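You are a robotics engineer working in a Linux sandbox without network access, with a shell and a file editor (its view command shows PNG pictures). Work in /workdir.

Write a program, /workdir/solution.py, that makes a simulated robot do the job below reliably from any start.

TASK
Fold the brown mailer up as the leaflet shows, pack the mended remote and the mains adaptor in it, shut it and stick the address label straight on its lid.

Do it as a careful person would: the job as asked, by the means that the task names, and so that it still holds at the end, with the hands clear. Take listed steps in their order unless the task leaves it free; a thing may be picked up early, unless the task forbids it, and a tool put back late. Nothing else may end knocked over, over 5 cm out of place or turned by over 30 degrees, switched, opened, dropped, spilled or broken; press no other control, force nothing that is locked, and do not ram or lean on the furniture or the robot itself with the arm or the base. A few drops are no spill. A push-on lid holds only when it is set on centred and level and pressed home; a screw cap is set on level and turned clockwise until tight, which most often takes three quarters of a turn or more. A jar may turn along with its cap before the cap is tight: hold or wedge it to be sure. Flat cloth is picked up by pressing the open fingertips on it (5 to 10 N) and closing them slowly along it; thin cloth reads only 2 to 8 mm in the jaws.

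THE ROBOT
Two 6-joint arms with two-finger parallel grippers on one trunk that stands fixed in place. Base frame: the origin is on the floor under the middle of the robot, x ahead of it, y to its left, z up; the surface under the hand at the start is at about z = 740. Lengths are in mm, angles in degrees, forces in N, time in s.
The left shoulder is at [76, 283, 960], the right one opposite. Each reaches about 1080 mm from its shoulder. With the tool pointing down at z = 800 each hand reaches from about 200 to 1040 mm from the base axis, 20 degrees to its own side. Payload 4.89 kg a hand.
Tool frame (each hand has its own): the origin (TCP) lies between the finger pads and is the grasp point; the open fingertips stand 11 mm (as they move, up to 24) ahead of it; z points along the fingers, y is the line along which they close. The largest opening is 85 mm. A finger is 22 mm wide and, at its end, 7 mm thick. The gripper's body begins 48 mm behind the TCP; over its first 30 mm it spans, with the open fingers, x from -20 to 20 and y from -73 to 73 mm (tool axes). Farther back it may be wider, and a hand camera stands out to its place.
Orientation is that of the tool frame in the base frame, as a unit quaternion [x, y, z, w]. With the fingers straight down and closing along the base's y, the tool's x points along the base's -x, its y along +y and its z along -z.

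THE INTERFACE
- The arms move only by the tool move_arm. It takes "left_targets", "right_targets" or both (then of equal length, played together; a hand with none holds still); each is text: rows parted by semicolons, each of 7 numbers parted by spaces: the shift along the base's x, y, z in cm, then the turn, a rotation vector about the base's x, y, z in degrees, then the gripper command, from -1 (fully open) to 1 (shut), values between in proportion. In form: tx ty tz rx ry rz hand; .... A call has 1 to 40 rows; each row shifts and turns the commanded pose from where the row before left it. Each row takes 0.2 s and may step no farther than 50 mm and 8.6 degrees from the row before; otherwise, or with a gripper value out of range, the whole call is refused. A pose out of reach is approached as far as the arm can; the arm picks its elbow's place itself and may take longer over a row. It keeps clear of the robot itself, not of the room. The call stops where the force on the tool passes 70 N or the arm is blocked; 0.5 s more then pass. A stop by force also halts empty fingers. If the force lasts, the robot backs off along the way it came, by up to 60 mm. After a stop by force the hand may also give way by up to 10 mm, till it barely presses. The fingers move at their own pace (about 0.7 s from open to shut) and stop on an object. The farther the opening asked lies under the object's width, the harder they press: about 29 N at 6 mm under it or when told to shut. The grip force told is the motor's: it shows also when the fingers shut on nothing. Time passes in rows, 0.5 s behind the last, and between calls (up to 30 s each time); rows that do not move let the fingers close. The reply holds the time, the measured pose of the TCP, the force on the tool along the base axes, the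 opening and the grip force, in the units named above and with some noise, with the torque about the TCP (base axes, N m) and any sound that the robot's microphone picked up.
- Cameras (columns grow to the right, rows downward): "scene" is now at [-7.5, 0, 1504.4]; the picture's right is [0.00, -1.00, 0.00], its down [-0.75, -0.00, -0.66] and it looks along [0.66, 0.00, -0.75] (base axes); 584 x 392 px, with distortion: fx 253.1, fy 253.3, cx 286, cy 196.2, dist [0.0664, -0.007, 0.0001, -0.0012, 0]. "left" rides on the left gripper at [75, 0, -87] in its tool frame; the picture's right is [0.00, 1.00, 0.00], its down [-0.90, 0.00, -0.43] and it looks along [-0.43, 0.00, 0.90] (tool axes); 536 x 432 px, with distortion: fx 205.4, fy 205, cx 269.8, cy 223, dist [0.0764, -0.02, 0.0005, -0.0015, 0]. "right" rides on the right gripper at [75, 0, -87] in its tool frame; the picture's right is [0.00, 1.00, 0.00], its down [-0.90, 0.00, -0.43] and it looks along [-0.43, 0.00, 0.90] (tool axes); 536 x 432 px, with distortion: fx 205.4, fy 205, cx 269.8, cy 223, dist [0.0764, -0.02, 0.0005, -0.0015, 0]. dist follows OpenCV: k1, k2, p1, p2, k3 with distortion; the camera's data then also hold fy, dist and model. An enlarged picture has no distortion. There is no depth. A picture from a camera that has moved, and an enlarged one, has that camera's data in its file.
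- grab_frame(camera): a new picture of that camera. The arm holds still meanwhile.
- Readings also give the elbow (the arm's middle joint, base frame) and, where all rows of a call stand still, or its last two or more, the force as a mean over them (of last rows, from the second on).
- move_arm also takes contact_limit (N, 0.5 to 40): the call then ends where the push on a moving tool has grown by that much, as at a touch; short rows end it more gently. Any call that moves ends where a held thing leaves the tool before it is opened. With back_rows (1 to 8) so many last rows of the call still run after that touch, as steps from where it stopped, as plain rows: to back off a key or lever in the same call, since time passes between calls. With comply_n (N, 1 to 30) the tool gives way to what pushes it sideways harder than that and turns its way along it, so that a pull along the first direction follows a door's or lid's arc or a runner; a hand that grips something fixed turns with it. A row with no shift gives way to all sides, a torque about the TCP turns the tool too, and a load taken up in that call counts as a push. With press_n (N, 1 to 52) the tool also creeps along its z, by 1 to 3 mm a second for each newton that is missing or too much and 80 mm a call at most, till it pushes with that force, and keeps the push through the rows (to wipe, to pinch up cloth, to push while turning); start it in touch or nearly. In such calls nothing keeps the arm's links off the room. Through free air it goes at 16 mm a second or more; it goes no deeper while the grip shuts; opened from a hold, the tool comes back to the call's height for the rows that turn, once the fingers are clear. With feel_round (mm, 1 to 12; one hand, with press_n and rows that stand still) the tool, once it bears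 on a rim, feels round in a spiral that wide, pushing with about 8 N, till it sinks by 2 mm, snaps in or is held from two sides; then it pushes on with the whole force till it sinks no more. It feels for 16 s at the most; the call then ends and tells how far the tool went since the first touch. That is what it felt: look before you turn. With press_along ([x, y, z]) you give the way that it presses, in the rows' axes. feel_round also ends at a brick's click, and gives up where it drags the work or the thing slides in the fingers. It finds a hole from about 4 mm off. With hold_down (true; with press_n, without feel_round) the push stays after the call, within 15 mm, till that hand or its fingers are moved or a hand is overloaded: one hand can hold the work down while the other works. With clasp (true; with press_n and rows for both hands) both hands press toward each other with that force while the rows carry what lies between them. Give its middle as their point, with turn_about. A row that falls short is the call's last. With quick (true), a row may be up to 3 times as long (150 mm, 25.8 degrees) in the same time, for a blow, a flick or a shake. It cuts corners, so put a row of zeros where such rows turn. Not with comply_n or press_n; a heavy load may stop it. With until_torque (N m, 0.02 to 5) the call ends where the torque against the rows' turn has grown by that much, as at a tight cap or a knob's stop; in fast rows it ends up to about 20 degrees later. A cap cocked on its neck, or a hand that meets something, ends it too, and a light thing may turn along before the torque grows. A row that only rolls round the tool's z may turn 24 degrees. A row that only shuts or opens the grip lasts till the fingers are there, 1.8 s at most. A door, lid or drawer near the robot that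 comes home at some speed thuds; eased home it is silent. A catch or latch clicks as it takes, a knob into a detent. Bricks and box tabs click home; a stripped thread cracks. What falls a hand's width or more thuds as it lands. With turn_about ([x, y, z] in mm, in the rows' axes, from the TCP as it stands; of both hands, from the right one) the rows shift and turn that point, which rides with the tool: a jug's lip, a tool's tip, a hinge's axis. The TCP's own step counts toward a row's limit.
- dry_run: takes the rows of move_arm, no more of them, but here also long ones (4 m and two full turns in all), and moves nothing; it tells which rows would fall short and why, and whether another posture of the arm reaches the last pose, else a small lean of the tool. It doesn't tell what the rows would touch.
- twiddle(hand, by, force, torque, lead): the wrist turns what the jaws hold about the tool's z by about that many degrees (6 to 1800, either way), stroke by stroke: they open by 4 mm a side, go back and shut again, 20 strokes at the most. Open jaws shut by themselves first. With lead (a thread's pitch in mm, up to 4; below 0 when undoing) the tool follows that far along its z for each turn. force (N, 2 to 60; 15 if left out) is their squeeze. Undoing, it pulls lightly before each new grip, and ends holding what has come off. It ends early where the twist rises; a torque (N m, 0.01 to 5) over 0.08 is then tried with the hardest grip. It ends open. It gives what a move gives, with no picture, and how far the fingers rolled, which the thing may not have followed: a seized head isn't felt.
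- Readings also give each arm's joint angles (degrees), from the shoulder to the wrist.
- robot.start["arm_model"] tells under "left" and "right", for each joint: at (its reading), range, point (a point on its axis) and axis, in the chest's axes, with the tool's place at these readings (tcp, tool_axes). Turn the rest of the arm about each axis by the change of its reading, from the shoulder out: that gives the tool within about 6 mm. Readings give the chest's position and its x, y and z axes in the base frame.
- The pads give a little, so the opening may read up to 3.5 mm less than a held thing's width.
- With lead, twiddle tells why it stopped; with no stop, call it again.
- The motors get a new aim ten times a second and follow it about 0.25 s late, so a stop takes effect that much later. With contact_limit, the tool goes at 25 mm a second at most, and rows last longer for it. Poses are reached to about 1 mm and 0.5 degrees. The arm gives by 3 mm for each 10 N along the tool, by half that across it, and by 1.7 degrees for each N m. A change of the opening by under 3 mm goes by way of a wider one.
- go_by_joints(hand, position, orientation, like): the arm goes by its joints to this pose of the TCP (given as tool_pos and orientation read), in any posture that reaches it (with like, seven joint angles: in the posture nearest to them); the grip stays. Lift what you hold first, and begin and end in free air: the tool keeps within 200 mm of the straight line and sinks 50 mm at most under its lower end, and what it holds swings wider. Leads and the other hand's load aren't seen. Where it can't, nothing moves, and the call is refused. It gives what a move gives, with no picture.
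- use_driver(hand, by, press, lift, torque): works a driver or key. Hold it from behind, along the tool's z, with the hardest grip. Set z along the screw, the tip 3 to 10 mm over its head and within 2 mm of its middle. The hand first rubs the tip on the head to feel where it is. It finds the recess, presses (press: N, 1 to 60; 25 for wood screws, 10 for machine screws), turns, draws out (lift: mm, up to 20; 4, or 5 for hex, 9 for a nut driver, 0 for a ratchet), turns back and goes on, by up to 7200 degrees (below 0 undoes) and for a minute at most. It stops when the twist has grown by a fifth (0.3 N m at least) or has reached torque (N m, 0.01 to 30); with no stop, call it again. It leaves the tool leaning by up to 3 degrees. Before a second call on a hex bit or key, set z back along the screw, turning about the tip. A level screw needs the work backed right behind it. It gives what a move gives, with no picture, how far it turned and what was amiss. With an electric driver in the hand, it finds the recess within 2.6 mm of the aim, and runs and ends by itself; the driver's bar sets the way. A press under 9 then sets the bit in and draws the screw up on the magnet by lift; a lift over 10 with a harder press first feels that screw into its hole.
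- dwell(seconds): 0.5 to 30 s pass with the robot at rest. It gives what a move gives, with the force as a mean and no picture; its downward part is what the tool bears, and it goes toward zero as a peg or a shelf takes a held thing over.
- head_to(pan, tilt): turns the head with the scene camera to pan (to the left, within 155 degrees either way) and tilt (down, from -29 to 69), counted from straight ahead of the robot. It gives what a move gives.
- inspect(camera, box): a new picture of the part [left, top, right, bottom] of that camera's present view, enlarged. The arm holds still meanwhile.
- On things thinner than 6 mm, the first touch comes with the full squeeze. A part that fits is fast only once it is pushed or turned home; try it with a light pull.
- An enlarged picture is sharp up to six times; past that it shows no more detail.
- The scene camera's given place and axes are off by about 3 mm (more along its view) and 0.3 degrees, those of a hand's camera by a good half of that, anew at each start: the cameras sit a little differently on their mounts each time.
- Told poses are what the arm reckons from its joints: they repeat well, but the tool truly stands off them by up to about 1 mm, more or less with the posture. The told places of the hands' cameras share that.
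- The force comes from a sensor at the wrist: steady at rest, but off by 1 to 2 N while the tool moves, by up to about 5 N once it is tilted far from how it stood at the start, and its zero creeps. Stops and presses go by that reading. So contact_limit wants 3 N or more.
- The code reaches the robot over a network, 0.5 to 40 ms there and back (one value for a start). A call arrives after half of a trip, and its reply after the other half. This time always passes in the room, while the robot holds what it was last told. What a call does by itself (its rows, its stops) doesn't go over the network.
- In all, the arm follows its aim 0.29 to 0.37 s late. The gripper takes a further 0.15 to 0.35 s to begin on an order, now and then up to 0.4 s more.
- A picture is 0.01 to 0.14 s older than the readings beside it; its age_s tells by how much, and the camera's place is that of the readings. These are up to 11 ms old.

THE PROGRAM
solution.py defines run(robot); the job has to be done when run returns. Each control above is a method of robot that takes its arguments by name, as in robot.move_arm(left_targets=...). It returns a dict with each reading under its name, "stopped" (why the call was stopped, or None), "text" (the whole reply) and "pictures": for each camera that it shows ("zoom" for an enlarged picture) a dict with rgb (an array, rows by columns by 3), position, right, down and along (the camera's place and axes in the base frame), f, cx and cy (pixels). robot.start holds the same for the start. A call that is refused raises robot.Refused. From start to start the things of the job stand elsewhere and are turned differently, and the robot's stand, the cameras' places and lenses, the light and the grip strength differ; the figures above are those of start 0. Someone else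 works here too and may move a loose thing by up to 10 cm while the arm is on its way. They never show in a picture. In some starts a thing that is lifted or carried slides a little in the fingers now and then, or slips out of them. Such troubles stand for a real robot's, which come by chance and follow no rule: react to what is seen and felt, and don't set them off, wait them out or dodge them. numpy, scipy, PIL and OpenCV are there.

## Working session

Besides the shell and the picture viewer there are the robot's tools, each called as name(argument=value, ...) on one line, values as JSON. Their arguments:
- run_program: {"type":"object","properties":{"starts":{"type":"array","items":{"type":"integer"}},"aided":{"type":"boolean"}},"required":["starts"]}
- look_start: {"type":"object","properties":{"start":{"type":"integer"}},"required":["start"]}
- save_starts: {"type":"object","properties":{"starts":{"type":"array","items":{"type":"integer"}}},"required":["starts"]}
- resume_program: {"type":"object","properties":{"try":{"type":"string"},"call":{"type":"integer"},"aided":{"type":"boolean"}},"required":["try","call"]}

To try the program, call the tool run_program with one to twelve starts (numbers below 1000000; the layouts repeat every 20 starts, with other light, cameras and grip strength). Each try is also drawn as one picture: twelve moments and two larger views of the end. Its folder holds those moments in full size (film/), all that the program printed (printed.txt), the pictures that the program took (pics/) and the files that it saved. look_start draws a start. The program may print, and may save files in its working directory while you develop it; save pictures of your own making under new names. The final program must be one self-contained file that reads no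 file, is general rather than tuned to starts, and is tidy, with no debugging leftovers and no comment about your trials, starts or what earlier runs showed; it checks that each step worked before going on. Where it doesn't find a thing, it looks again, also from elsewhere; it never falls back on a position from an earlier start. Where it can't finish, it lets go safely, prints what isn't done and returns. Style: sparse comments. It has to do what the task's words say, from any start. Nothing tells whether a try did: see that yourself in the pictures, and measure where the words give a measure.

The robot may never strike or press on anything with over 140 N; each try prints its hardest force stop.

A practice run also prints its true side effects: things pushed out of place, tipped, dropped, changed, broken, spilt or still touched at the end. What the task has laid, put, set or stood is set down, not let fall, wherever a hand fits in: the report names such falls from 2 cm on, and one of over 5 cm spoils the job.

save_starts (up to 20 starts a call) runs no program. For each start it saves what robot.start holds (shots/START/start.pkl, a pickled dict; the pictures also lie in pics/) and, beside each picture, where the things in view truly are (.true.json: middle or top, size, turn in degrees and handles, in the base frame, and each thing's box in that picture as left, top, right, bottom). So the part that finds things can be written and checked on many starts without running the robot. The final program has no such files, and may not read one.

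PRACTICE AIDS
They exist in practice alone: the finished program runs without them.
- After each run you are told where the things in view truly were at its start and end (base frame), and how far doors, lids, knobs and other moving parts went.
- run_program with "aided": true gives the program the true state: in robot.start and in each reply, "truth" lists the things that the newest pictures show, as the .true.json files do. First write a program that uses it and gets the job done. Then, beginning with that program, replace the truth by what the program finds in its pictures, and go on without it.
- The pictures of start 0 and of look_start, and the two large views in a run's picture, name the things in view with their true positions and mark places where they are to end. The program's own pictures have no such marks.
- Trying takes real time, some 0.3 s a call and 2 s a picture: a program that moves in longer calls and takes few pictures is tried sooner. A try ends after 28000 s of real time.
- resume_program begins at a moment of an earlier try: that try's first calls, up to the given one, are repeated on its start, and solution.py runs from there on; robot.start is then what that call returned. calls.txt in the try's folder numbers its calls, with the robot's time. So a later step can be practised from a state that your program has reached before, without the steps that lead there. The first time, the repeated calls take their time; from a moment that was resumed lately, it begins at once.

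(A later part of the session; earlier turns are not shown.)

run_program(starts=[43,49], aided=true)

```text
start 43: the program ran to its end; ended at 1215 s after 733 calls; force stops 0; side effects: none; picture: runs/071_start43/film.png
truly, at the start (base frame, mm): brown mailer middle [406.0, -357.0, 741.0], turned -128.0 degrees; mended remote middle [281.0, -109.0, 748.0], turned 95.0 degrees; brown mailer inside top [409.0, -359.0, 743.0], turned -128.0 degrees; mains adaptor middle [654.0, -196.0, 751.0], turned 176.0 degrees; address label middle [394.0, -762.0, 815.0], turned -55.0 degrees; brown mailer right back ear middle [402.0, -510.0, 741.0], turned to 0.0 degrees (shut 90.0, open 0.0); brown mailer left inner wall middle [531.0, -195.0, 741.0], turned to 0.0 degrees (shut 90.0, open 0.0); brown mailer right lid wing middle [481.0, -558.0, 741.0], turned to 0.0 degrees (shut 90.0, open 0.0); brown mailer left front ear middle [410.0, -204.0, 741.0], turned to -0.0 degrees (shut 90.0, open 0.0); label feeder middle [425.0, -741.0, 777.0], turned -55.0 degrees; brown mailer left wall top middle [509.0, -223.0, 741.0], turned to 0.0 degrees (shut 90.0, open 0.0); brown mailer left outer wall middle [487.0, -251.0, 741.0], turned to -0.0 degrees (shut 90.0, open 0.0); brown mailer right wall top middle [303.0, -491.0, 741.0], turned to 0.0 degrees (shut 90.0, open 0.0); brown mailer right outer wall middle [325.0, -463.0, 741.0], turned to -0.0 degrees (shut 90.0, open 0.0); brown mailer right inner wall middle [281.0, -519.0, 741.0], turned to 0.0 degrees (shut 90.0, open 0.0); brown mailer back wall middle [479.0, -413.0, 741.0], turned to -0.0 degrees (shut 90.0, open 0.0)
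truly, at the end (base frame, mm): brown mailer middle [431.0, -228.0, 741.0], turned -150.0 degrees; mended remote middle [447.0, -253.0, 751.0], turned -60.0 degrees; brown mailer inside top [433.0, -232.0, 743.0], turned -150.0 degrees; mains adaptor middle [452.0, -845.0, 751.0], turned 108.0 degrees; address label middle [391.0, -757.0, 815.0], turned -56.0 degrees; brown mailer tuck flap middle [523.0, -386.0, 873.0], turned to 52.1 degrees (shut 90.0, open 0.0); brown mailer right lid wing middle [410.0, -370.0, 849.0], turned to 90.0 degrees (shut 90.0, open 0.0); brown mailer lid middle [491.0, -331.0, 826.0], turned to -65.0 degrees (shut 90.0, open 0.0); brown mailer left lid wing middle [563.0, -281.0, 849.0], turned to 94.0 degrees (shut 90.0, open 0.0); brown mailer left wall top middle [516.0, -179.0, 807.0], turned to 84.9 degrees (shut 90.0, open 0.0); brown mailer left front ear middle [498.0, -149.0, 774.0], turned to 89.5 degrees (shut 90.0, open 0.0); brown mailer front wall middle [400.0, -176.0, 774.0], turned to 86.1 degrees (shut 90.0, open 0.0); brown mailer left inner wall middle [512.0, -181.0, 775.0], turned to 94.4 degrees (shut 90.0, open 0.0); brown mailer left outer wall middle [519.0, -178.0, 774.0], turned to 89.6 degrees (shut 90.0, open 0.0); brown mailer right wall top middle [347.0, -278.0, 807.0], turned to 86.2 degrees (shut 90.0, open 0.0); brown mailer left back ear middle [534.0, -210.0, 775.0], turned to 89.5 degrees (shut 90.0, open 0.0)
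truly, parts that move: brown mailer right back ear turns from 90 (shut) to 0 (open) degrees: 0 at the start, -62.3 to 150.3 on the way, 89.5 at the end; brown mailer left inner wall turns from 90 (shut) to 0 (open) degrees: 0 at the start, 0 to 109.8 on the way, 94.4 at the end; brown mailer right lid wing turns from 90 (shut) to 0 (open) degrees: 0 at the start, 0 to 161.4 on the way, 90 at the end; brown mailer left front ear turns from 90 (shut) to 0 (open) degrees: -0 at the start, -22.3 to 149.7 on the way, 89.5 at the end; brown mailer left wall top turns from 90 (shut) to 0 (open) degrees: 0 at the start, -0.6 to 93.1 on the way, 84.9 at the end; brown mailer left outer wall turns from 90 (shut) to 0 (open) degrees: -0 at the start, -0.2 to 89.9 on the way, 89.6 at the end; brown mailer right wall top turns from 90 (shut) to 0 (open) degrees: 0 at the start, 0 to 91.1 on the way, 86.2 at the end; brown mailer right outer wall turns from 90 (shut) to 0 (open) degrees: -0 at the start, -0 to 90.3 on the way, 89.5 at the end

start 49: the program ran to its end; ended at 586 s after 398 calls; force stops 0; side effects: none; picture: runs/071_start49/film.png
truly, at the start (base frame, mm): brown mailer middle [434.0, -466.0, 741.0], turned -73.0 degrees; mended remote middle [278.0, -122.0, 748.0], turned 44.0 degrees; brown mailer inside top [438.0, -465.0, 743.0], turned -73.0 degrees; mains adaptor middle [435.0, -133.0, 751.0], turned 104.0 degrees; address label middle [450.0, -798.0, 815.0], turned -75.0 degrees; brown mailer right back ear middle [557.0, -557.0, 741.0], turned to 0.0 degrees (shut 90.0, open 0.0); brown mailer right outer wall middle [474.0, -594.0, 741.0], turned to -0.0 degrees (shut 90.0, open 0.0); brown mailer right wall top middle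 [485.0, -628.0, 741.0], turned to 0.0 degrees (shut 90.0, open 0.0); brown mailer right inner wall middle [495.0, -661.0, 741.0], turned to 0.0 degrees (shut 90.0, open 0.0); brown mailer right lid wing middle [642.0, -520.0, 741.0], turned to 0.0 degrees (shut 90.0, open 0.0); brown mailer back wall middle [522.0, -439.0, 741.0], turned to -0.0 degrees (shut 90.0, open 0.0); brown mailer right front ear middle [385.0, -611.0, 741.0], turned to -0.0 degrees (shut 90.0, open 0.0); label feeder middle [485.0, -789.0, 777.0], turned -75.0 degrees; brown mailer lid middle [608.0, -412.0, 741.0], turned to -0.0 degrees (shut 90.0, open 0.0); brown mailer front wall middle [347.0, -493.0, 741.0], turned to 0.0 degrees (shut 90.0, open 0.0); brown mailer left inner wall middle [373.0, -271.0, 741.0], turned to 0.0 degrees (shut 90.0, open 0.0)
truly, at the end (base frame, mm): brown mailer middle [461.0, -323.0, 742.0], turned -124.0 degrees; mended remote middle [272.0, -139.0, 748.0], turned -45.0 degrees; brown mailer inside top [464.0, -325.0, 743.0], turned -124.0 degrees; mains adaptor middle [273.0, -648.0, 751.0], turned -90.0 degrees; address label middle [450.0, -798.0, 815.0], turned -75.0 degrees; brown mailer right lid wing middle [562.0, -498.0, 766.0], turned to 94.3 degrees (shut 90.0, open 0.0); brown mailer right back ear middle [466.0, -476.0, 742.0], turned to 0.2 degrees (shut 90.0, open 0.0); brown mailer left outer wall middle [535.0, -212.0, 742.0], turned to -0.0 degrees (shut 90.0, open 0.0); brown mailer left front ear middle [455.0, -170.0, 742.0], turned to 0.0 degrees (shut 90.0, open 0.0); brown mailer left wall top middle [556.0, -183.0, 742.0], turned to 0.5 degrees (shut 90.0, open 0.0); brown mailer left inner wall middle [575.0, -153.0, 742.0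], turned to 0.3 degrees (shut 90.0, open 0.0); brown mailer back wall middle [537.0, -374.0, 742.0], turned to -0.0 degrees (shut 90.0, open 0.0); brown mailer lid middle [611.0, -425.0, 742.0], turned to 0.0 degrees (shut 90.0, open 0.0); brown mailer right outer wall middle [386.0, -434.0, 742.0], turned to 0.0 degrees (shut 90.0, open 0.0); brown mailer tuck flap middle [673.0, -467.0, 765.0], turned to 52.6 degrees (shut 90.0, open 0.0); brown mailer left back ear middle [605.0, -271.0, 742.0], turned to 0.2 degrees (shut 90.0, open 0.0)
truly, parts that move: brown mailer right back ear turns from 90 (shut) to 0 (open) degrees: 0 at the start, 0 to 0.2 on the way, 0.2 at the end; brown mailer right outer wall turns from 90 (shut) to 0 (open) degrees: -0 at the start, -0 to -0 on the way, 0 at the end; brown mailer right wall top turns from 90 (shut) to 0 (open) degrees: 0 at the start, 0 to 0 on the way, -0 at the end; brown mailer right inner wall turns from 90 (shut) to 0 (open) degrees: 0 at the start, 0 to 0 on the way, -0 at the end; brown mailer right lid wing turns from 90 (shut) to 0 (open) degrees: 0 at the start, 0 to 159.9 on the way, 94.3 at the end; brown mailer back wall turns from 90 (shut) to 0 (open) degrees: -0 at the start, -0.1 to 0.1 on the way, -0 at the end; brown mailer right front ear turns from 90 (shut) to 0 (open) degrees: -0 at the start, -0 to 0.1 on the way, 0.1 at the end; brown mailer lid turns from 90 (shut) to 0 (open) degrees: -0 at the start, -0 to 0.1 on the way, 0 at the end
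```

```bash
cd /workdir; cut -c1-220 runs/071_start43/log.txt; echo ------; cut -c1-220 runs/071_start49/log.txt
```

```text
survey/survey #11 t9 [2.2 1.6]-1.0>[1.9 0.2]-0.7 0.98/1009
survey r[0.6 -1.3]+0.2 a[-1.2 -2.7]+1.6 l[-0.1 -2.6]+0.1 mounts [0.7 2.3 -0. -0. 0.1 -0.3] [1.8 2.4 0.7 -0. 0.2 -0.1]
 refit #15 remote g66 [-1.6 0.6]-0.0 0.98/124
 refit #18 remote g66 [-2. 0.9]+0.0 0.97/88
 refit #23 remote g42 [-1.6 1.7]+0.0 0.96/52
 dry #26 park/travel/can right hand would fall short: row 17, 18, 19, 20, 21, 22, 23, 24, 25, 26, 27, 28, 29, 30, 31, 32, 33 (row 17: the arm would meet th
 dry #27 park/travel/can right hand would fall short: row 17, 18, 19, 20, 21, 22, 23, 24, 25, 26, 27, 28, 29, 30, 31, 32, 33 (row 17: the arm would meet th
 dry #28 park/travel/can right hand would fall short: row 17, 18, 19, 20, 21, 22, 23, 24, 25, 26, 27, 28, 29, 30, 31, 32, 33 (row 17: the arm would meet th
 dry #29 park/travel/can right hand would fall short: row 17, 18, 19, 20, 21, 22, 23, 24, 25, 26, 27, 28, 29, 30, 31, 32, 33 (row 17: the arm would meet th
 dry #30 park/travel/can right hand would fall short: row 17, 18, 19, 20, 21, 22, 23, 24, 25, 26, 27, 28, 29, 30, 31, 32, 33 (row 17: the arm would meet th
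 dry #31 park/travel/can right hand would fall short: row 18, 19, 20, 21, 22, 23, 24, 25, 26, 27, 28, 29, 30, 31, 32, 33, 34 (row 18: the arm would meet th
 dry #32 park/travel/can right hand would fall short: row 18, 19, 20, 21, 22, 23, 24, 25, 26, 27, 28, 29, 30, 31, 32, 33, 34 (row 18: the arm would meet th
 dry #33 park/travel/can right hand would fall short: row 18, 19, 20, 21, 22, 23, 24, 25, 26, 27, 28, 29, 30, 31, 32, 33, 34 (row 18: the arm would meet th
 dry #34 park/travel/can right hand would fall short: row 18, 19, 20, 21, 22, 23, 24, 25, 26, 27, 28, 29, 30, 31, 32, 33, 34 (row 18: the arm would meet th
parked #41 remote [-0. -1.]+0.0
 refit #45 adaptor g66 [0. -3.5]+0.2 0.99/98
 refit #49 adaptor g66 [0.3 -2.2]+0.5 1.00/67
 refit #55 adaptor g43 [-0.1 -3.8]+2.5 0.97/33
parked #64 adaptor [0.4 -2.2]+0.0
drag #93 by [43.8 -35.2]+51 left [-7.8 32.8]-29.2
drag #118 by [23.6 -24.4]+29 left [-10.4 8.5]-10.7
drag #138 by [13.7 -4.1]+10 left [-8.4 1.8]-4.7
 read #171 RLidw 98/95
== crease the right wing #171 t254 RLidw=95
 read #204 LLidw 91/94
== crease the left wing #204 t330 LLidw=95
crease_flap/fix #219 t347 [0.5 -2.8]-0.1>[2.7 -3.7]+0.4 1.00/51 SUBST?
 read #239 T 49/52
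== crease the tuck flap #239 t386 T=53
drag #266 by [-85. 123.9]-40 left [88.2 -24.9]+24.3
drag #291 by [-70.2 59.]-24 left [31.3 -1.9]+9.6
drag/fix #296 t468 [2.2 -0.8]-0.5>[3.7 -0.9]-0.5 0.93/108
drag #312 by [-30.5 4.9]-10 left [25.7 1.6]+8.1
drag #334 by [-25.1 1.5]-8 left [23.3 2.3]+7.3
drag/fix #339 t517 [2.3 -0.7]-0.2>[3.9 -0.9]-0.3 0.94/106
drag #354 by [-22.8 0.5]-7 left [18.4 2.]+5.8
drag/fix #359 t540 [2.1 -0.7]+0.1>[4. -1.1]+0.1 0.93/106
drag #374 by [-17. -0.1]-5 left [15.9 1.3]+4.9
drag/fix #379 t564 [2.3 -0.7]-0.5>[4.6 -1.]-0.5 0.93/106 SUBST?
drag #395 by [-15.6 0.2]-5 left [14.5 0.9]+4.2
drag/fix #400 t588 [2.1 -0.3]+0.0>[4. -0.6]-0.0 0.93/105
drag #416 by [-14.1 0.1]-4 left [11.9 0.9]+3.4
 read #452 bW 84/82 Lid -70/-67
== raise the back wall #452 t683 RbE=-34 RLidw=90 bW=83 LbE=-34 Lid=-67
 read #486 fW 84/84
== raise the front wall #486 t746 LfE=-9 fW=84 RfE=-9
drag #511 by [24.2 68.7]+28 left [-0.7 -0.6]+0.2
 read #581 RoW 91/89
== lock the right side #581 t941 RbE=90 RWt=86 RoW=90 RiW=93 RfE=90
 read #651 LoW 91/89
== lock the left side #651 t1093 LiW=94 LfE=90 LWt=85 LoW=90 LbE=90
drag #685 by [-100.5 -74.9]-61 left [-1.6 1.7]+0.5
 refit #689 remote g66 [-2.1 -0.1]-0.2 0.99/139
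 refit #693 remote g66 [-2. 0.2]-0.2 0.94/88
 refit #700 remote g42 [-1.5 1.1]-0.7 0.93/56
== pack the remote #717 t1190 
 r[-1.4 29.7 11.]+90/0 a[236.1 575. 11.]-105/0 l[299. 444. 75.]+95/0
 refit #721 adaptor g67 [1.6 -2.3]+0.1 0.99/108
 JUMP #722 pick/settle/see mains adaptor [514.0, -844.0, 751.0]->[452.0, -845.0, 751.0] yaw 105.0->108.0
 refit #724 adaptor g67 [1. -2.]-0.1 0.98/95
 !STOP #725 pack/pick/settle stopped in row 4 (right hand): the force on the tool changed by as much as was asked; the commanded pose now l
PRINT #725 Trying again to pack the adaptor: something is in the way of the right hand.
 recover adaptor [5.2 -1.6]-0.4 0.40/60
PRINT #733 Stopped: the adaptor is out of reach. Not done: pack the adaptor, shut the lid, stick the label on, press the label down.
------
survey/survey #11 t10 [-0. -3.2]-1.5>[0.4 -1.7]-0.5 0.97/939
survey r[-0.8 0.8]+0.2 a[0.1 -0.5]-0.8 l[0.7 -1.8]+0.3 mounts [1.5 0.5 0.5 -0. -0. -0.1] [-0.5 0.7 0.6 0. 0.1 -0.3]
 refit #15 remote g65 [-1.5 -0.4]+0.1 0.99/134
 refit #19 remote g65 [-1.9 -0.5]+0.2 0.97/93
 refit #24 remote g41 [-2.4 -0.8]+0.2 0.96/54
parked #32 remote [0.7 -0.7]+0.0
 refit #36 adaptor g66 [0.5 -2.8]-0.6 0.98/101
 refit #40 adaptor g66 [0.5 -0.9]-0.5 0.99/69
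 refit #46 adaptor g44 [-0.2 -3.1]-0.5 1.00/35
parked #54 adaptor [0. 1.]+0.0
drag #77 by [-37.3 -52.8]+14 left [25.5 23.3]-8.0
 dry #92 overview/travel/can left hand would fall short: row 1, 2 (row 1: the arm would meet the other arm; short by 15.0 mm and 1.0 degrees; another posture o
 dry #93 overview/travel/can left hand would fall short: row 1, 2 (row 1: the arm would meet the other arm; short by 15.0 mm and 1.0 degrees; another posture o
 dry #94 overview/travel/can left hand would fall short: row 1, 2, 3, 4, 5, 6, 7 (row 1: the arm would meet the other arm; short by 6.0 mm and 0.0 degrees; ano
 dry #96 overview/travel/can left hand would fall short: row 2, 3 (row 2: the arm would meet the other arm; short by 15.0 mm and 1.0 degrees; another posture o
drag #101 by [-21.6 -26.7]+8 left [16.9 12.6]-5.7
 read #136 RLidw 98/94
== crease the right wing #136 t218 RLidw=94
 read #170 LLidw 91/94
== crease the left wing #170 t294 LLidw=95
 read #204 T 49/52
== crease the tuck flap #204 t349 T=53
drag #230 by [-101.4 138.6]-69 left [122. 45.3]+52.4
drag #256 by [-110.6 68.6]-52 left [91.4 41.9]+39.2
overview/<genexpr> #282 t454 [27.5 -0.5]+8.4>[24.6 -2.2]+0.8 0.44/418
drag #282 by [-97.5 25.]-39 left [72.9 32.4]+29.4
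overview/<genexpr> #307 t482 [27.7 -1.8]+8.3>[23.2 -4.2]+3.6 0.23/419
drag #307 by [-79.6 7.8]-29 left [55.4 17.6]+20.4
overview/<genexpr> #333 t512 [29.3 1.]+9.7>[28.9 -5.4]+9.0 0.24/416
drag #333 by [-58.3 3.6]-20 left [43.1 8.6]+15.3
overview/<genexpr> #355 t538 [24.8 0.7]+8.1>[18.1 2.2]+5.7 0.20/428
drag #355 by [-43.8 3.8]-15 left [35.8 5.7]+12.8
overview/<genexpr> #377 t563 [22.1 1.3]+6.8>[16.3 -0.]+1.6 0.30/420
drag #377 by [-36.1 2.6]-13 left [30. 4.4]+10.9
drag #398 by [-30.2 1.5]-11 left [23.3 3.3]+8.6
PRINT #398 Stopped: the mailer could not be brought within reach. Not done: raise the back wall, raise the front wall, lock the right side, lock the left side, pack the remote, pack the adaptor, shut the lid, stick the l
```

```bash
cd /workdir/dev; cat work.py
```

```text
GIVE = 0.25


class Grip:
    """A hand's hold on an item, across its width, with the tool pitched along its length."""

    def __init__(self, hand, name, pitch):
        self.hand, self.name, self.pitch, self.width = hand, name, pitch, ITEMS[name][0]

    def pose(self, R, underside=(0, 0, 0)):
        height = {'remote': 3.5, 'adaptor': 11.0}[self.name] + 0.15 * abs(self.pitch)
        return HERE.pose(underside - R[:, 2] * height, R @ turn(y=self.pitch), self.width)


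class Worker:
    """Finds the things, gets the hands about, and shifts things on the table."""

    def __init__(self, robot):
        self.robot, self.arms = robot, Arms(robot)
        self.mounts = {hand: np.zeros(6) for hand in HANDS}
        self.site = self.box = self.holder = self.load = None
        self.angles, self.loose = {}, ()

    def look(self, hands=HANDS):
        self.arms.wait(0.5)
        return [View(self.robot.grab_frame(camera=h)['pictures'][h], self.arms.shapes(), h, self.mounts[h]) for h in hands]

    def lookout(self, hand, place, height, twist=90.0):
        toward = unit(place.local(SHOULDER[hand])[:2])
        poses = [place.pose((0, 0, 0), attitude(*toward * lean, twist), z=height) for lean in range(0, 43, 6)]
        return poses[np.argmax(np.minimum(self.site.room(hand, stack(poses))[1], 20))]

    def look_over(self, point, apart, height, twists=(90.0, 90.0)):
        """Pictures from both hands, one on each side of a point on the table."""
        middle = Frame(*point[:2], TABLE_Z, self.site.table.yaw)
        pairs = [{h: self.lookout(h, middle.moved(SIDE[h] * (apart / 2 + wide), 0), height, twist) for h, twist in zip(HANDS, twists)}
                 for wide in (0, 30, 60, 90, 120)]
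        self.travel(max(pairs, key=lambda pair: min(self.site.room_both(pair), 15)))
        return self.look()

    def is_shut(self):
        return self.angles.get('lid', 0) > 70

    def fit_mailer(self, views, guess, **options):
        if self.is_shut():
            return Fit(views, guess, [rectangle(178.6, 114.5, LID_TOP, 2)], [0], CARD, **options)
        sure = [k for k, name in enumerate(NAMES) if is_sure(name, self.angles)]
        return Fit(views, guess, mailer_faces(self.angles), sure, CARD, **options)

    def spot_item(self, views, name):
        width, length, height = ITEMS[name]
        _, guess = find_block(views, self.site.table, (width, length, 0.6 * height), -WARM)
        fit = fit_item(views, guess, name)
        return fit.frame if fit.share() > 0.6 else None

    def survey(self):
        table = find_table([View(self.robot.start['pictures']['scene'], self.arms.shapes())])
        for pan in (-30, 20, -55):
            if table is None:
                self.robot.head_to(pan=pan, tilt=45)
                table = find_table([View(self.robot.grab_frame(camera='scene')['pictures']['scene'], self.arms.shapes())])
        if table is None:
            raise Trouble('the table was not found')
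        self.site = site = Site(table, self.arms.balked)
        for along, deep in ((410, 215), (340, 150), (470, 290)):
            self.rise(HANDS, 320)
            views = self.look_over(table.at((along, deep, 0)), 420, 380) + self.look_over(table.at((along - 20, deep, 0)), 260, 380, (0, 180))
            mailer = self.fit_mailer(views, find_blank(views, table), learn=True)
            if not mailer.share() > 0.75:
                continue
            self.box, self.mounts = mailer.frame, {view.camera: view.mount for view in views}
            self.site = site = Site(find_table(views) or table, self.arms.balked)
            site.label, site.items = find_label(views, table), {name: self.spot_item(views, name) for name in ITEMS}
            if site.label and all(site.items.values()):
                return site.map(views)
            site.items = {}
        raise Trouble('the mailer, the remote, the adaptor and the label were not all found')

    def overview(self):
        """Finds the mailer afresh from above, reads how far the loose creases are bent, and returns the pictures."""
        table, middle = self.site.table, 100 if self.loose and 'back' not in (*self.angles, *self.loose) else 40
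        for shift in ((0, 0, 0), (60, -70, 0), (-60, 70, 0)):
            views = self.look_over(self.box.at((0, middle, 0)) + table.R @ shift, 260, 300)
            shape, guess = Silhouette(views, table), self.box
            for _ in range(3):
                angles, last = shape.bends(guess, self.angles, self.loose), guess
                guess = shape.place(last, angles)
                if guess.offset(last) < 10:
                    break
            self.angles = angles
            fit = max((self.fit_mailer(views, place) for place in (self.box, guess)), key=lambda fit: fit.found.sum())
            if fit.share() > 0.7:
                self.box = fit.frame
                return views
        raise Trouble('the mailer was not found again')

    def fix(self, hands=HANDS):
        """Corrects the mailer's place from where the hands are, if they see enough of it."""
        fit = self.fit_mailer(self.look(hands), self.box, reaches=(7, 4, 3))
        if np.isnan(fit.share()):
            return
        if fit.share() < 0.5 or fit.frame.offset(self.box, 100) > 14:
            raise Slip('the mailer is not where it was')
        self.box = fit.frame

    def seek(self, name):
        """Finds an item afresh, first where it was last."""
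        last, table = self.site.items[name], self.site.table
        for point in (last.o, table.at((250, 200, 0)), table.at((300, 380, 0)), table.at((550, 200, 0))):
            found = self.spot_item(self.look_over(point, 260, 330), name)
            if found:
                self.site.items[name] = found
                return found
        raise Trouble('the %s was not found again' % name)

    def safe(self):
        return max(90.0, 25 + max(face[:, 2].max() for face in mailer_faces(self.angles)))

    def over(self, pose, height):
        tip = pose.p[2] + pose.R[2, 2] * tip_reach(pose.gap)
        return pose.shifted(UP * max(0.0, TABLE_Z + height - tip))

    def rise(self, hands, height):
        arms = self.arms
        if self.holder and self.holder[0] in hands:
            self.let_up()
        paths = {h: self.over(arms.aim[h], height) for h in hands}
        paths = {h: pose for h, pose in paths.items() if pose.p[2] > arms.aim[h].p[2] + 1}
        try:
            if paths:
                arms.move(paths)
        except Balk:
            for h, pose in paths.items():
                with contextlib.suppress(Balk):
                    arms.move({h: pose})
        for h in paths:
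            arms.sync(h)

    def aside(self, hand, other):
        """A resting pose, clear of the other hand's pose."""
        outward = -SIDE[hand]
        poses = [Frame(*SHOULDER[hand][:2], TABLE_Z, outward * a).pose((380, 0, 320), attitude()) for a in range(0, 61, 12)]
        shapes, room = self.site.room(hand, stack(poses))
        return poses[np.argmax(2 * np.minimum(room, 25) + np.minimum(spacing(shapes, balls(HAND[outward], other)[0]), 170) / 4)]

    def alone(self, hand, pose):
        other = HAND[-SIDE[hand]]
        return {hand: pose, other: self.aside(other, pose)}

    def room_along(self, paths):
        poses = self.arms.spread({h: paths.get(h, [self.arms.aim[h]]) for h in HANDS}, 30.0)
        (a, left), (b, right) = (self.site.room(h, stack(poses[h])) for h in HANDS)
        return np.min([left, right, spacing(a, b) - 8], 0)

    def travel(self, goals, height=None):
        """Brings the hands over their goals, above the things on the table and past each other."""
        arms, height = self.arms, height or self.safe()
        self.rise(goals, height)
        goals = {h: self.over(goal, height) for h, goal in goals.items()}
        ways = {}
        for h, goal in goals.items():
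            now, rest = arms.aim[h], self.aside(h, arms.aim[HAND[-SIDE[h]]]).opened(goal.gap)
            ways[h] = [[goal]], [[goal, goal], [now, goal], [rest, goal], [self.over(now, 320), self.over(goal, 320)]]
        routes = [dict(zip(goals, paths)) for k in (0, 1) for paths in itertools.product(*(ways[h][k] for h in goals))]
        routes = [{h: path + [goals[h]] * (path[-1] is not goals[h]) for h, path in route.items()} for route in routes]
        best = -np.inf, None
        for route in routes:
            room = self.room_along(route)
            lack = room.min() - min(15, room[0] - 3, room[-1] - 3)
            if lack > best[0] and not arms.can(route):
                lack = min(lack, 0) - 25
            best = max(best, (lack, route), key=lambda pair: pair[0])
            if lack >= 0:
                break
        if best[0] < -35:
            raise Trouble('the hands have no way past each other')
        if arms.move(best[1]):
            raise Slip('a hand was stopped on its way')

    def hold(self, hand, pose, newtons, brace=(0, 0)):
        """Pins the card down with a fingertip, braced against the push to come."""
        arms = self.arms
        arms.settle(hand, pose.shifted(UP * 8), 10)
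        zero = arms.force(hand)
        arms.move({hand: pose.shifted(-UP * 1.5)}, 5)
        self.holder = hand, arms.tip(hand)
        self.bear(hand, UP * newtons - self.box.R @ vec(*brace, 0), (0.7, 1), zero)
        if (arms.force(hand) - zero)[2] < newtons / 3:
            raise Slip('the finger found no card to hold')
        arms.pin(hand, newtons)
        self.follow()

    def bear(self, hand, force, shares, zero):
        """Leans on what the hand touches till it is pushed back with this force."""
        arms = self.arms
        for share in shares:
            miss = force * share - (arms.force(hand) - zero)
            arms.move({hand: arms.aim[hand].shifted(-miss * GIVE * (1, 1, 1.3))}, 3)

    def let_up(self):
        hand, self.holder, self.arms.pinned = self.holder[0], None, None
        self.arms.move({hand: self.arms.aim[hand].shifted(UP * 22)}, 6)
        self.arms.sync(hand)

    def follow(self):
        """The card moves with the finger that holds it down."""
        hand, was = self.holder
        now = self.arms.tip(hand)
        self.box.o[:2] += (now - was)[:2]
        self.holder = hand, now

    def pinch(self, hand, what):
        self.arms.grip(hand, 0)
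        if not 1.5 < self.arms.gap(hand) < 8:
            raise Slip('the fingers missed the ' + what)

    def let_go(self, hand, gap, back):
        self.arms.grip(hand, gap)
        self.arms.move({hand: self.arms.aim[hand].shifted(-self.arms.aim[hand].R[:, 2] * back)}, 15)

    def drag(self, places):
        """Takes the mailer through the places, or as far as the hands can in one go."""
        arms, site, upright = self.arms, self.site, 'front' in self.angles and not self.is_shut()
        if upright:
            grips = [{h: stance(0, -62.5, 42, 0, -3, twist, 30)} for h in HANDS for twist in (0, 180)]
        else:
            twist = 90 + wrap(site.table.yaw - places[len(places) // 2].yaw)
            spots = vec((-133, 0), (133, 0), (-204, 0), (204, 0), (0, -91), *[(0, 181)] * ('back' not in self.angles))
            spots, w = (vec((-97, 0), (97, 0)), 68) if self.is_shut() else (spots, 3)
            grips = [{'left': stance(*a, w, *unit(a - b) * lean, twist), 'right': stance(*b, w, *unit(b - a) * lean, twist)}
                     for a, b in itertools.permutations(spots, 2) if np.linalg.norm(a - b) > 190 for lean in (0, 15)]

        def merit(grip):
            poses = {h: stack([place.carry(pose) for place in places]) for h, pose in grip.items()}
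            rooms = [site.room(h, pose)[1] for h, pose in poses.items()]
            rooms += [site.chart.pick(site.inside, pose.p + 24 * pose.R[..., 2]) - 8 for pose in poses.values() if not upright]
            room = np.minimum.accumulate(np.min(rooms + [site.room_both(poses, (0, 80)) + 4] if len(poses) > 1 else rooms, 0))
            return int((room > 3).sum()), room[room > 3].min(initial=60)

        grip = max(grips, key=merit)
        places = places[1:min(merit(grip)[0], 99 if upright else 10)]
        if not places:
            raise Trouble('the mailer is out of reach')
        goals = {h: self.box.carry(pose) for h, pose in grip.items()}
        self.travel(self.alone(*goals.popitem()) if upright else goals)
        self.fix(list(grip))
        zero = {}
        for h, pose in grip.items():
            arms.settle(h, self.box.carry(pose).shifted(UP * 8 * (not upright)), 10)
            zero[h] = arms.force(h)[2]
            if upright:
                self.pinch(h, 'front wall')
        sink = {h: 0.0 for h in grip}
        for place in [self.box] * 3 * (not upright) + places:
            arms.move({h: place.carry(pose).shifted(-UP * sink[h]).opened(0) for h, pose in grip.items()}, 8)
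            sink = {h: sink[h] + (12 + zero[h] - arms.force(h)[2]) * GIVE * (not upright) for h in grip}
        self.box = self.box.toward(places[-1], 1 if upright else 0.72)
        for h in grip if upright else ():
            self.let_go(h, 24, 45)
        self.overview()

    def grasps(self, grip, places, lift=150):
        """For each place, the room at the better way round to grasp an item there, and that grasp."""
        ways = [[place.carry(grip.pose(attitude(0, 0, twist))) for place in places] for twist in (90, 270)]
        rooms = np.array([np.min([self.site.room(grip.hand, stack(way).shifted(UP * up))[1] for up in (0, lift)], 0) for way in ways])
        return rooms.max(0), [ways[k][i] for i, k in enumerate(rooms.argmax(0))]

    def grips(self, name):
        """The ways in which an item can be taken where it lies."""
        grips = [Grip(hand, name, pitch) for pitch in (0, 18, -18) for hand in HANDS]
        grips = [self.load] if self.load else [grip for grip in grips if self.grasps(grip, [self.site.items[name]])[0][0] > 0]
        if not grips:
            raise Trouble('the %s is out of reach' % name)
        return grips

    def refit(self, hand, name):
        """Fits an item from close by, also as if it had slid along its length."""
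        views, last = self.look([hand]), self.site.items[name]
        return max((fit_item(views, last.moved(0, v), name) for v in sorted(range(-75, 76, 15), key=abs)), key=lambda fit: fit.found.sum())

    def pick(self, grip):
        arms, hand, name = self.arms, grip.hand, grip.name
        ready = lambda: self.grasps(grip, [self.site.items[name]])[1][0].opened(grip.width + 24)
        self.travel(self.alone(hand, ready()))
        for height in (None, 50, 50, 50):
            if height:
                arms.settle(hand, self.over(ready(), height), 20)
            fit = self.refit(hand, name)
            if not fit.share() > 0.6:
                self.seek(name)
                raise Slip('the %s is not where it was' % name)
            last, self.site.items[name] = self.site.items[name], fit.frame
            if height and fit.frame.offset(last, 50) < 5:
                break
        arms.settle(hand, self.over(ready(), 40))
        arms.settle(hand, ready(), 8)
        arms.grip(hand, 0)
        fit = self.refit(hand, name)
        if abs(arms.gap(hand) - grip.width) > 5 or fit.share() > 0.6 and fit.frame.offset(self.site.items[name], 0) > 8:
            raise Slip('the fingers missed the middle of the ' + name)
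        self.load = grip
        arms.move({hand: arms.aim[hand].shifted(UP * 30)}, 8)
        self.check_load()

    def check_load(self):
        grip = self.load
        if self.arms.gap(grip.hand) < grip.width - 8:
            self.load = None
            self.seek(grip.name)
            raise Slip('the %s slipped out' % grip.name)

    def set_down(self, goal, play):
        """Lowers the load till it touches, and lets it go."""
        arms, grip, goal = self.arms, self.load, goal.opened(0)
        arms.settle(grip.hand, goal.shifted(UP * 20), 10)
        self.check_load()
        arms.touch(grip.hand, goal.shifted(-UP), 5)
        self.load = None
        self.let_go(grip.hand, grip.width + play, 85)

    def park(self, name, zone):
        """Sets an item down out of the mailer's way."""
        spots, options = self.site.spots(name, zone), []
        for grip in self.grips(name) if spots else ():
            rooms, poses = self.grasps(grip, spots, 200)
            options += [(k + 20 * abs(grip.pitch), grip, spots[k], poses[k].opened(0)) for k in np.flatnonzero(rooms > 12)[:1]]
        if not options:
            raise Trouble('there is no place to put the %s aside' % name)
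        _, grip, spot, goal = min(options, key=lambda option: option[0])
        if not self.load:
            self.pick(grip)
        self.travel(self.alone(grip.hand, goal), self.safe() + 10)
        self.check_load()
        self.set_down(goal, 20)
        self.site.items[name] = spot

    def make_room(self, number):
        """Moves the items and the mailer as far as a stage needs it."""
        site = self.site
        if number and site.margins(number, [self.box])[0] >= (-10 if self.is_shut() else 4):
            chain = [([number], [self.box])]
        else:
            chain = site.chain(number, self.box)
        zone = site.swept(chain)
        for name in sorted(site.items, key=lambda name: not self.load or name != self.load.name):
            if site.lies_in(name, zone) or self.load:
                self.park(name, zone)
        stages, (*_, goal) = chain[0]
        for _ in range(8):
            off = self.box.offset(goal)
            if off < 12 or off < 30 and min(site.margins(k, [self.box])[0] for k in stages) > 10:
                return
            self.drag(site.way(number, self.box, self.box.toward(goal, 1 if 'front' in self.angles else 1 + min(0.35, 15 / off))))
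        if site.margins(number, [self.box])[0] < 0:
            raise Trouble('the mailer could not be brought within reach')

    def withdraw(self):
        """Lets go of the card and takes the hands up."""
        arms = self.arms
        free = set(HANDS) - {self.holder and self.holder[0], self.load and self.load.hand}
        for hand in free:
            arms.sync(hand)
            if arms.gap(hand) > 1.4 and arms.tip(hand)[2] < TABLE_Z + self.safe():
                self.let_go(hand, min(85, arms.gap(hand) + 20), 45)
        self.rise(free, 90)
        self.rise(HANDS, 260)

    def recover(self):
        """After a slip, finds out how things stand."""
        self.withdraw()
        views, items = self.overview(), self.site.items
        for name in items:
            if not (self.load and self.load.name == name) and fit_item(views, items[name], name).share() < 0.4:
                items[name] = self.spot_item(views, name) or items[name]

    def give_up(self):
        with contextlib.suppress(Slip, Trouble, self.robot.Refused):
            self.withdraw()
            if self.load:
                goal = self.grasps(self.load, [self.site.items[self.load.name]])[1][0].opened(0)
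                self.travel(self.alone(self.load.hand, goal))
                self.set_down(goal, 20)
```

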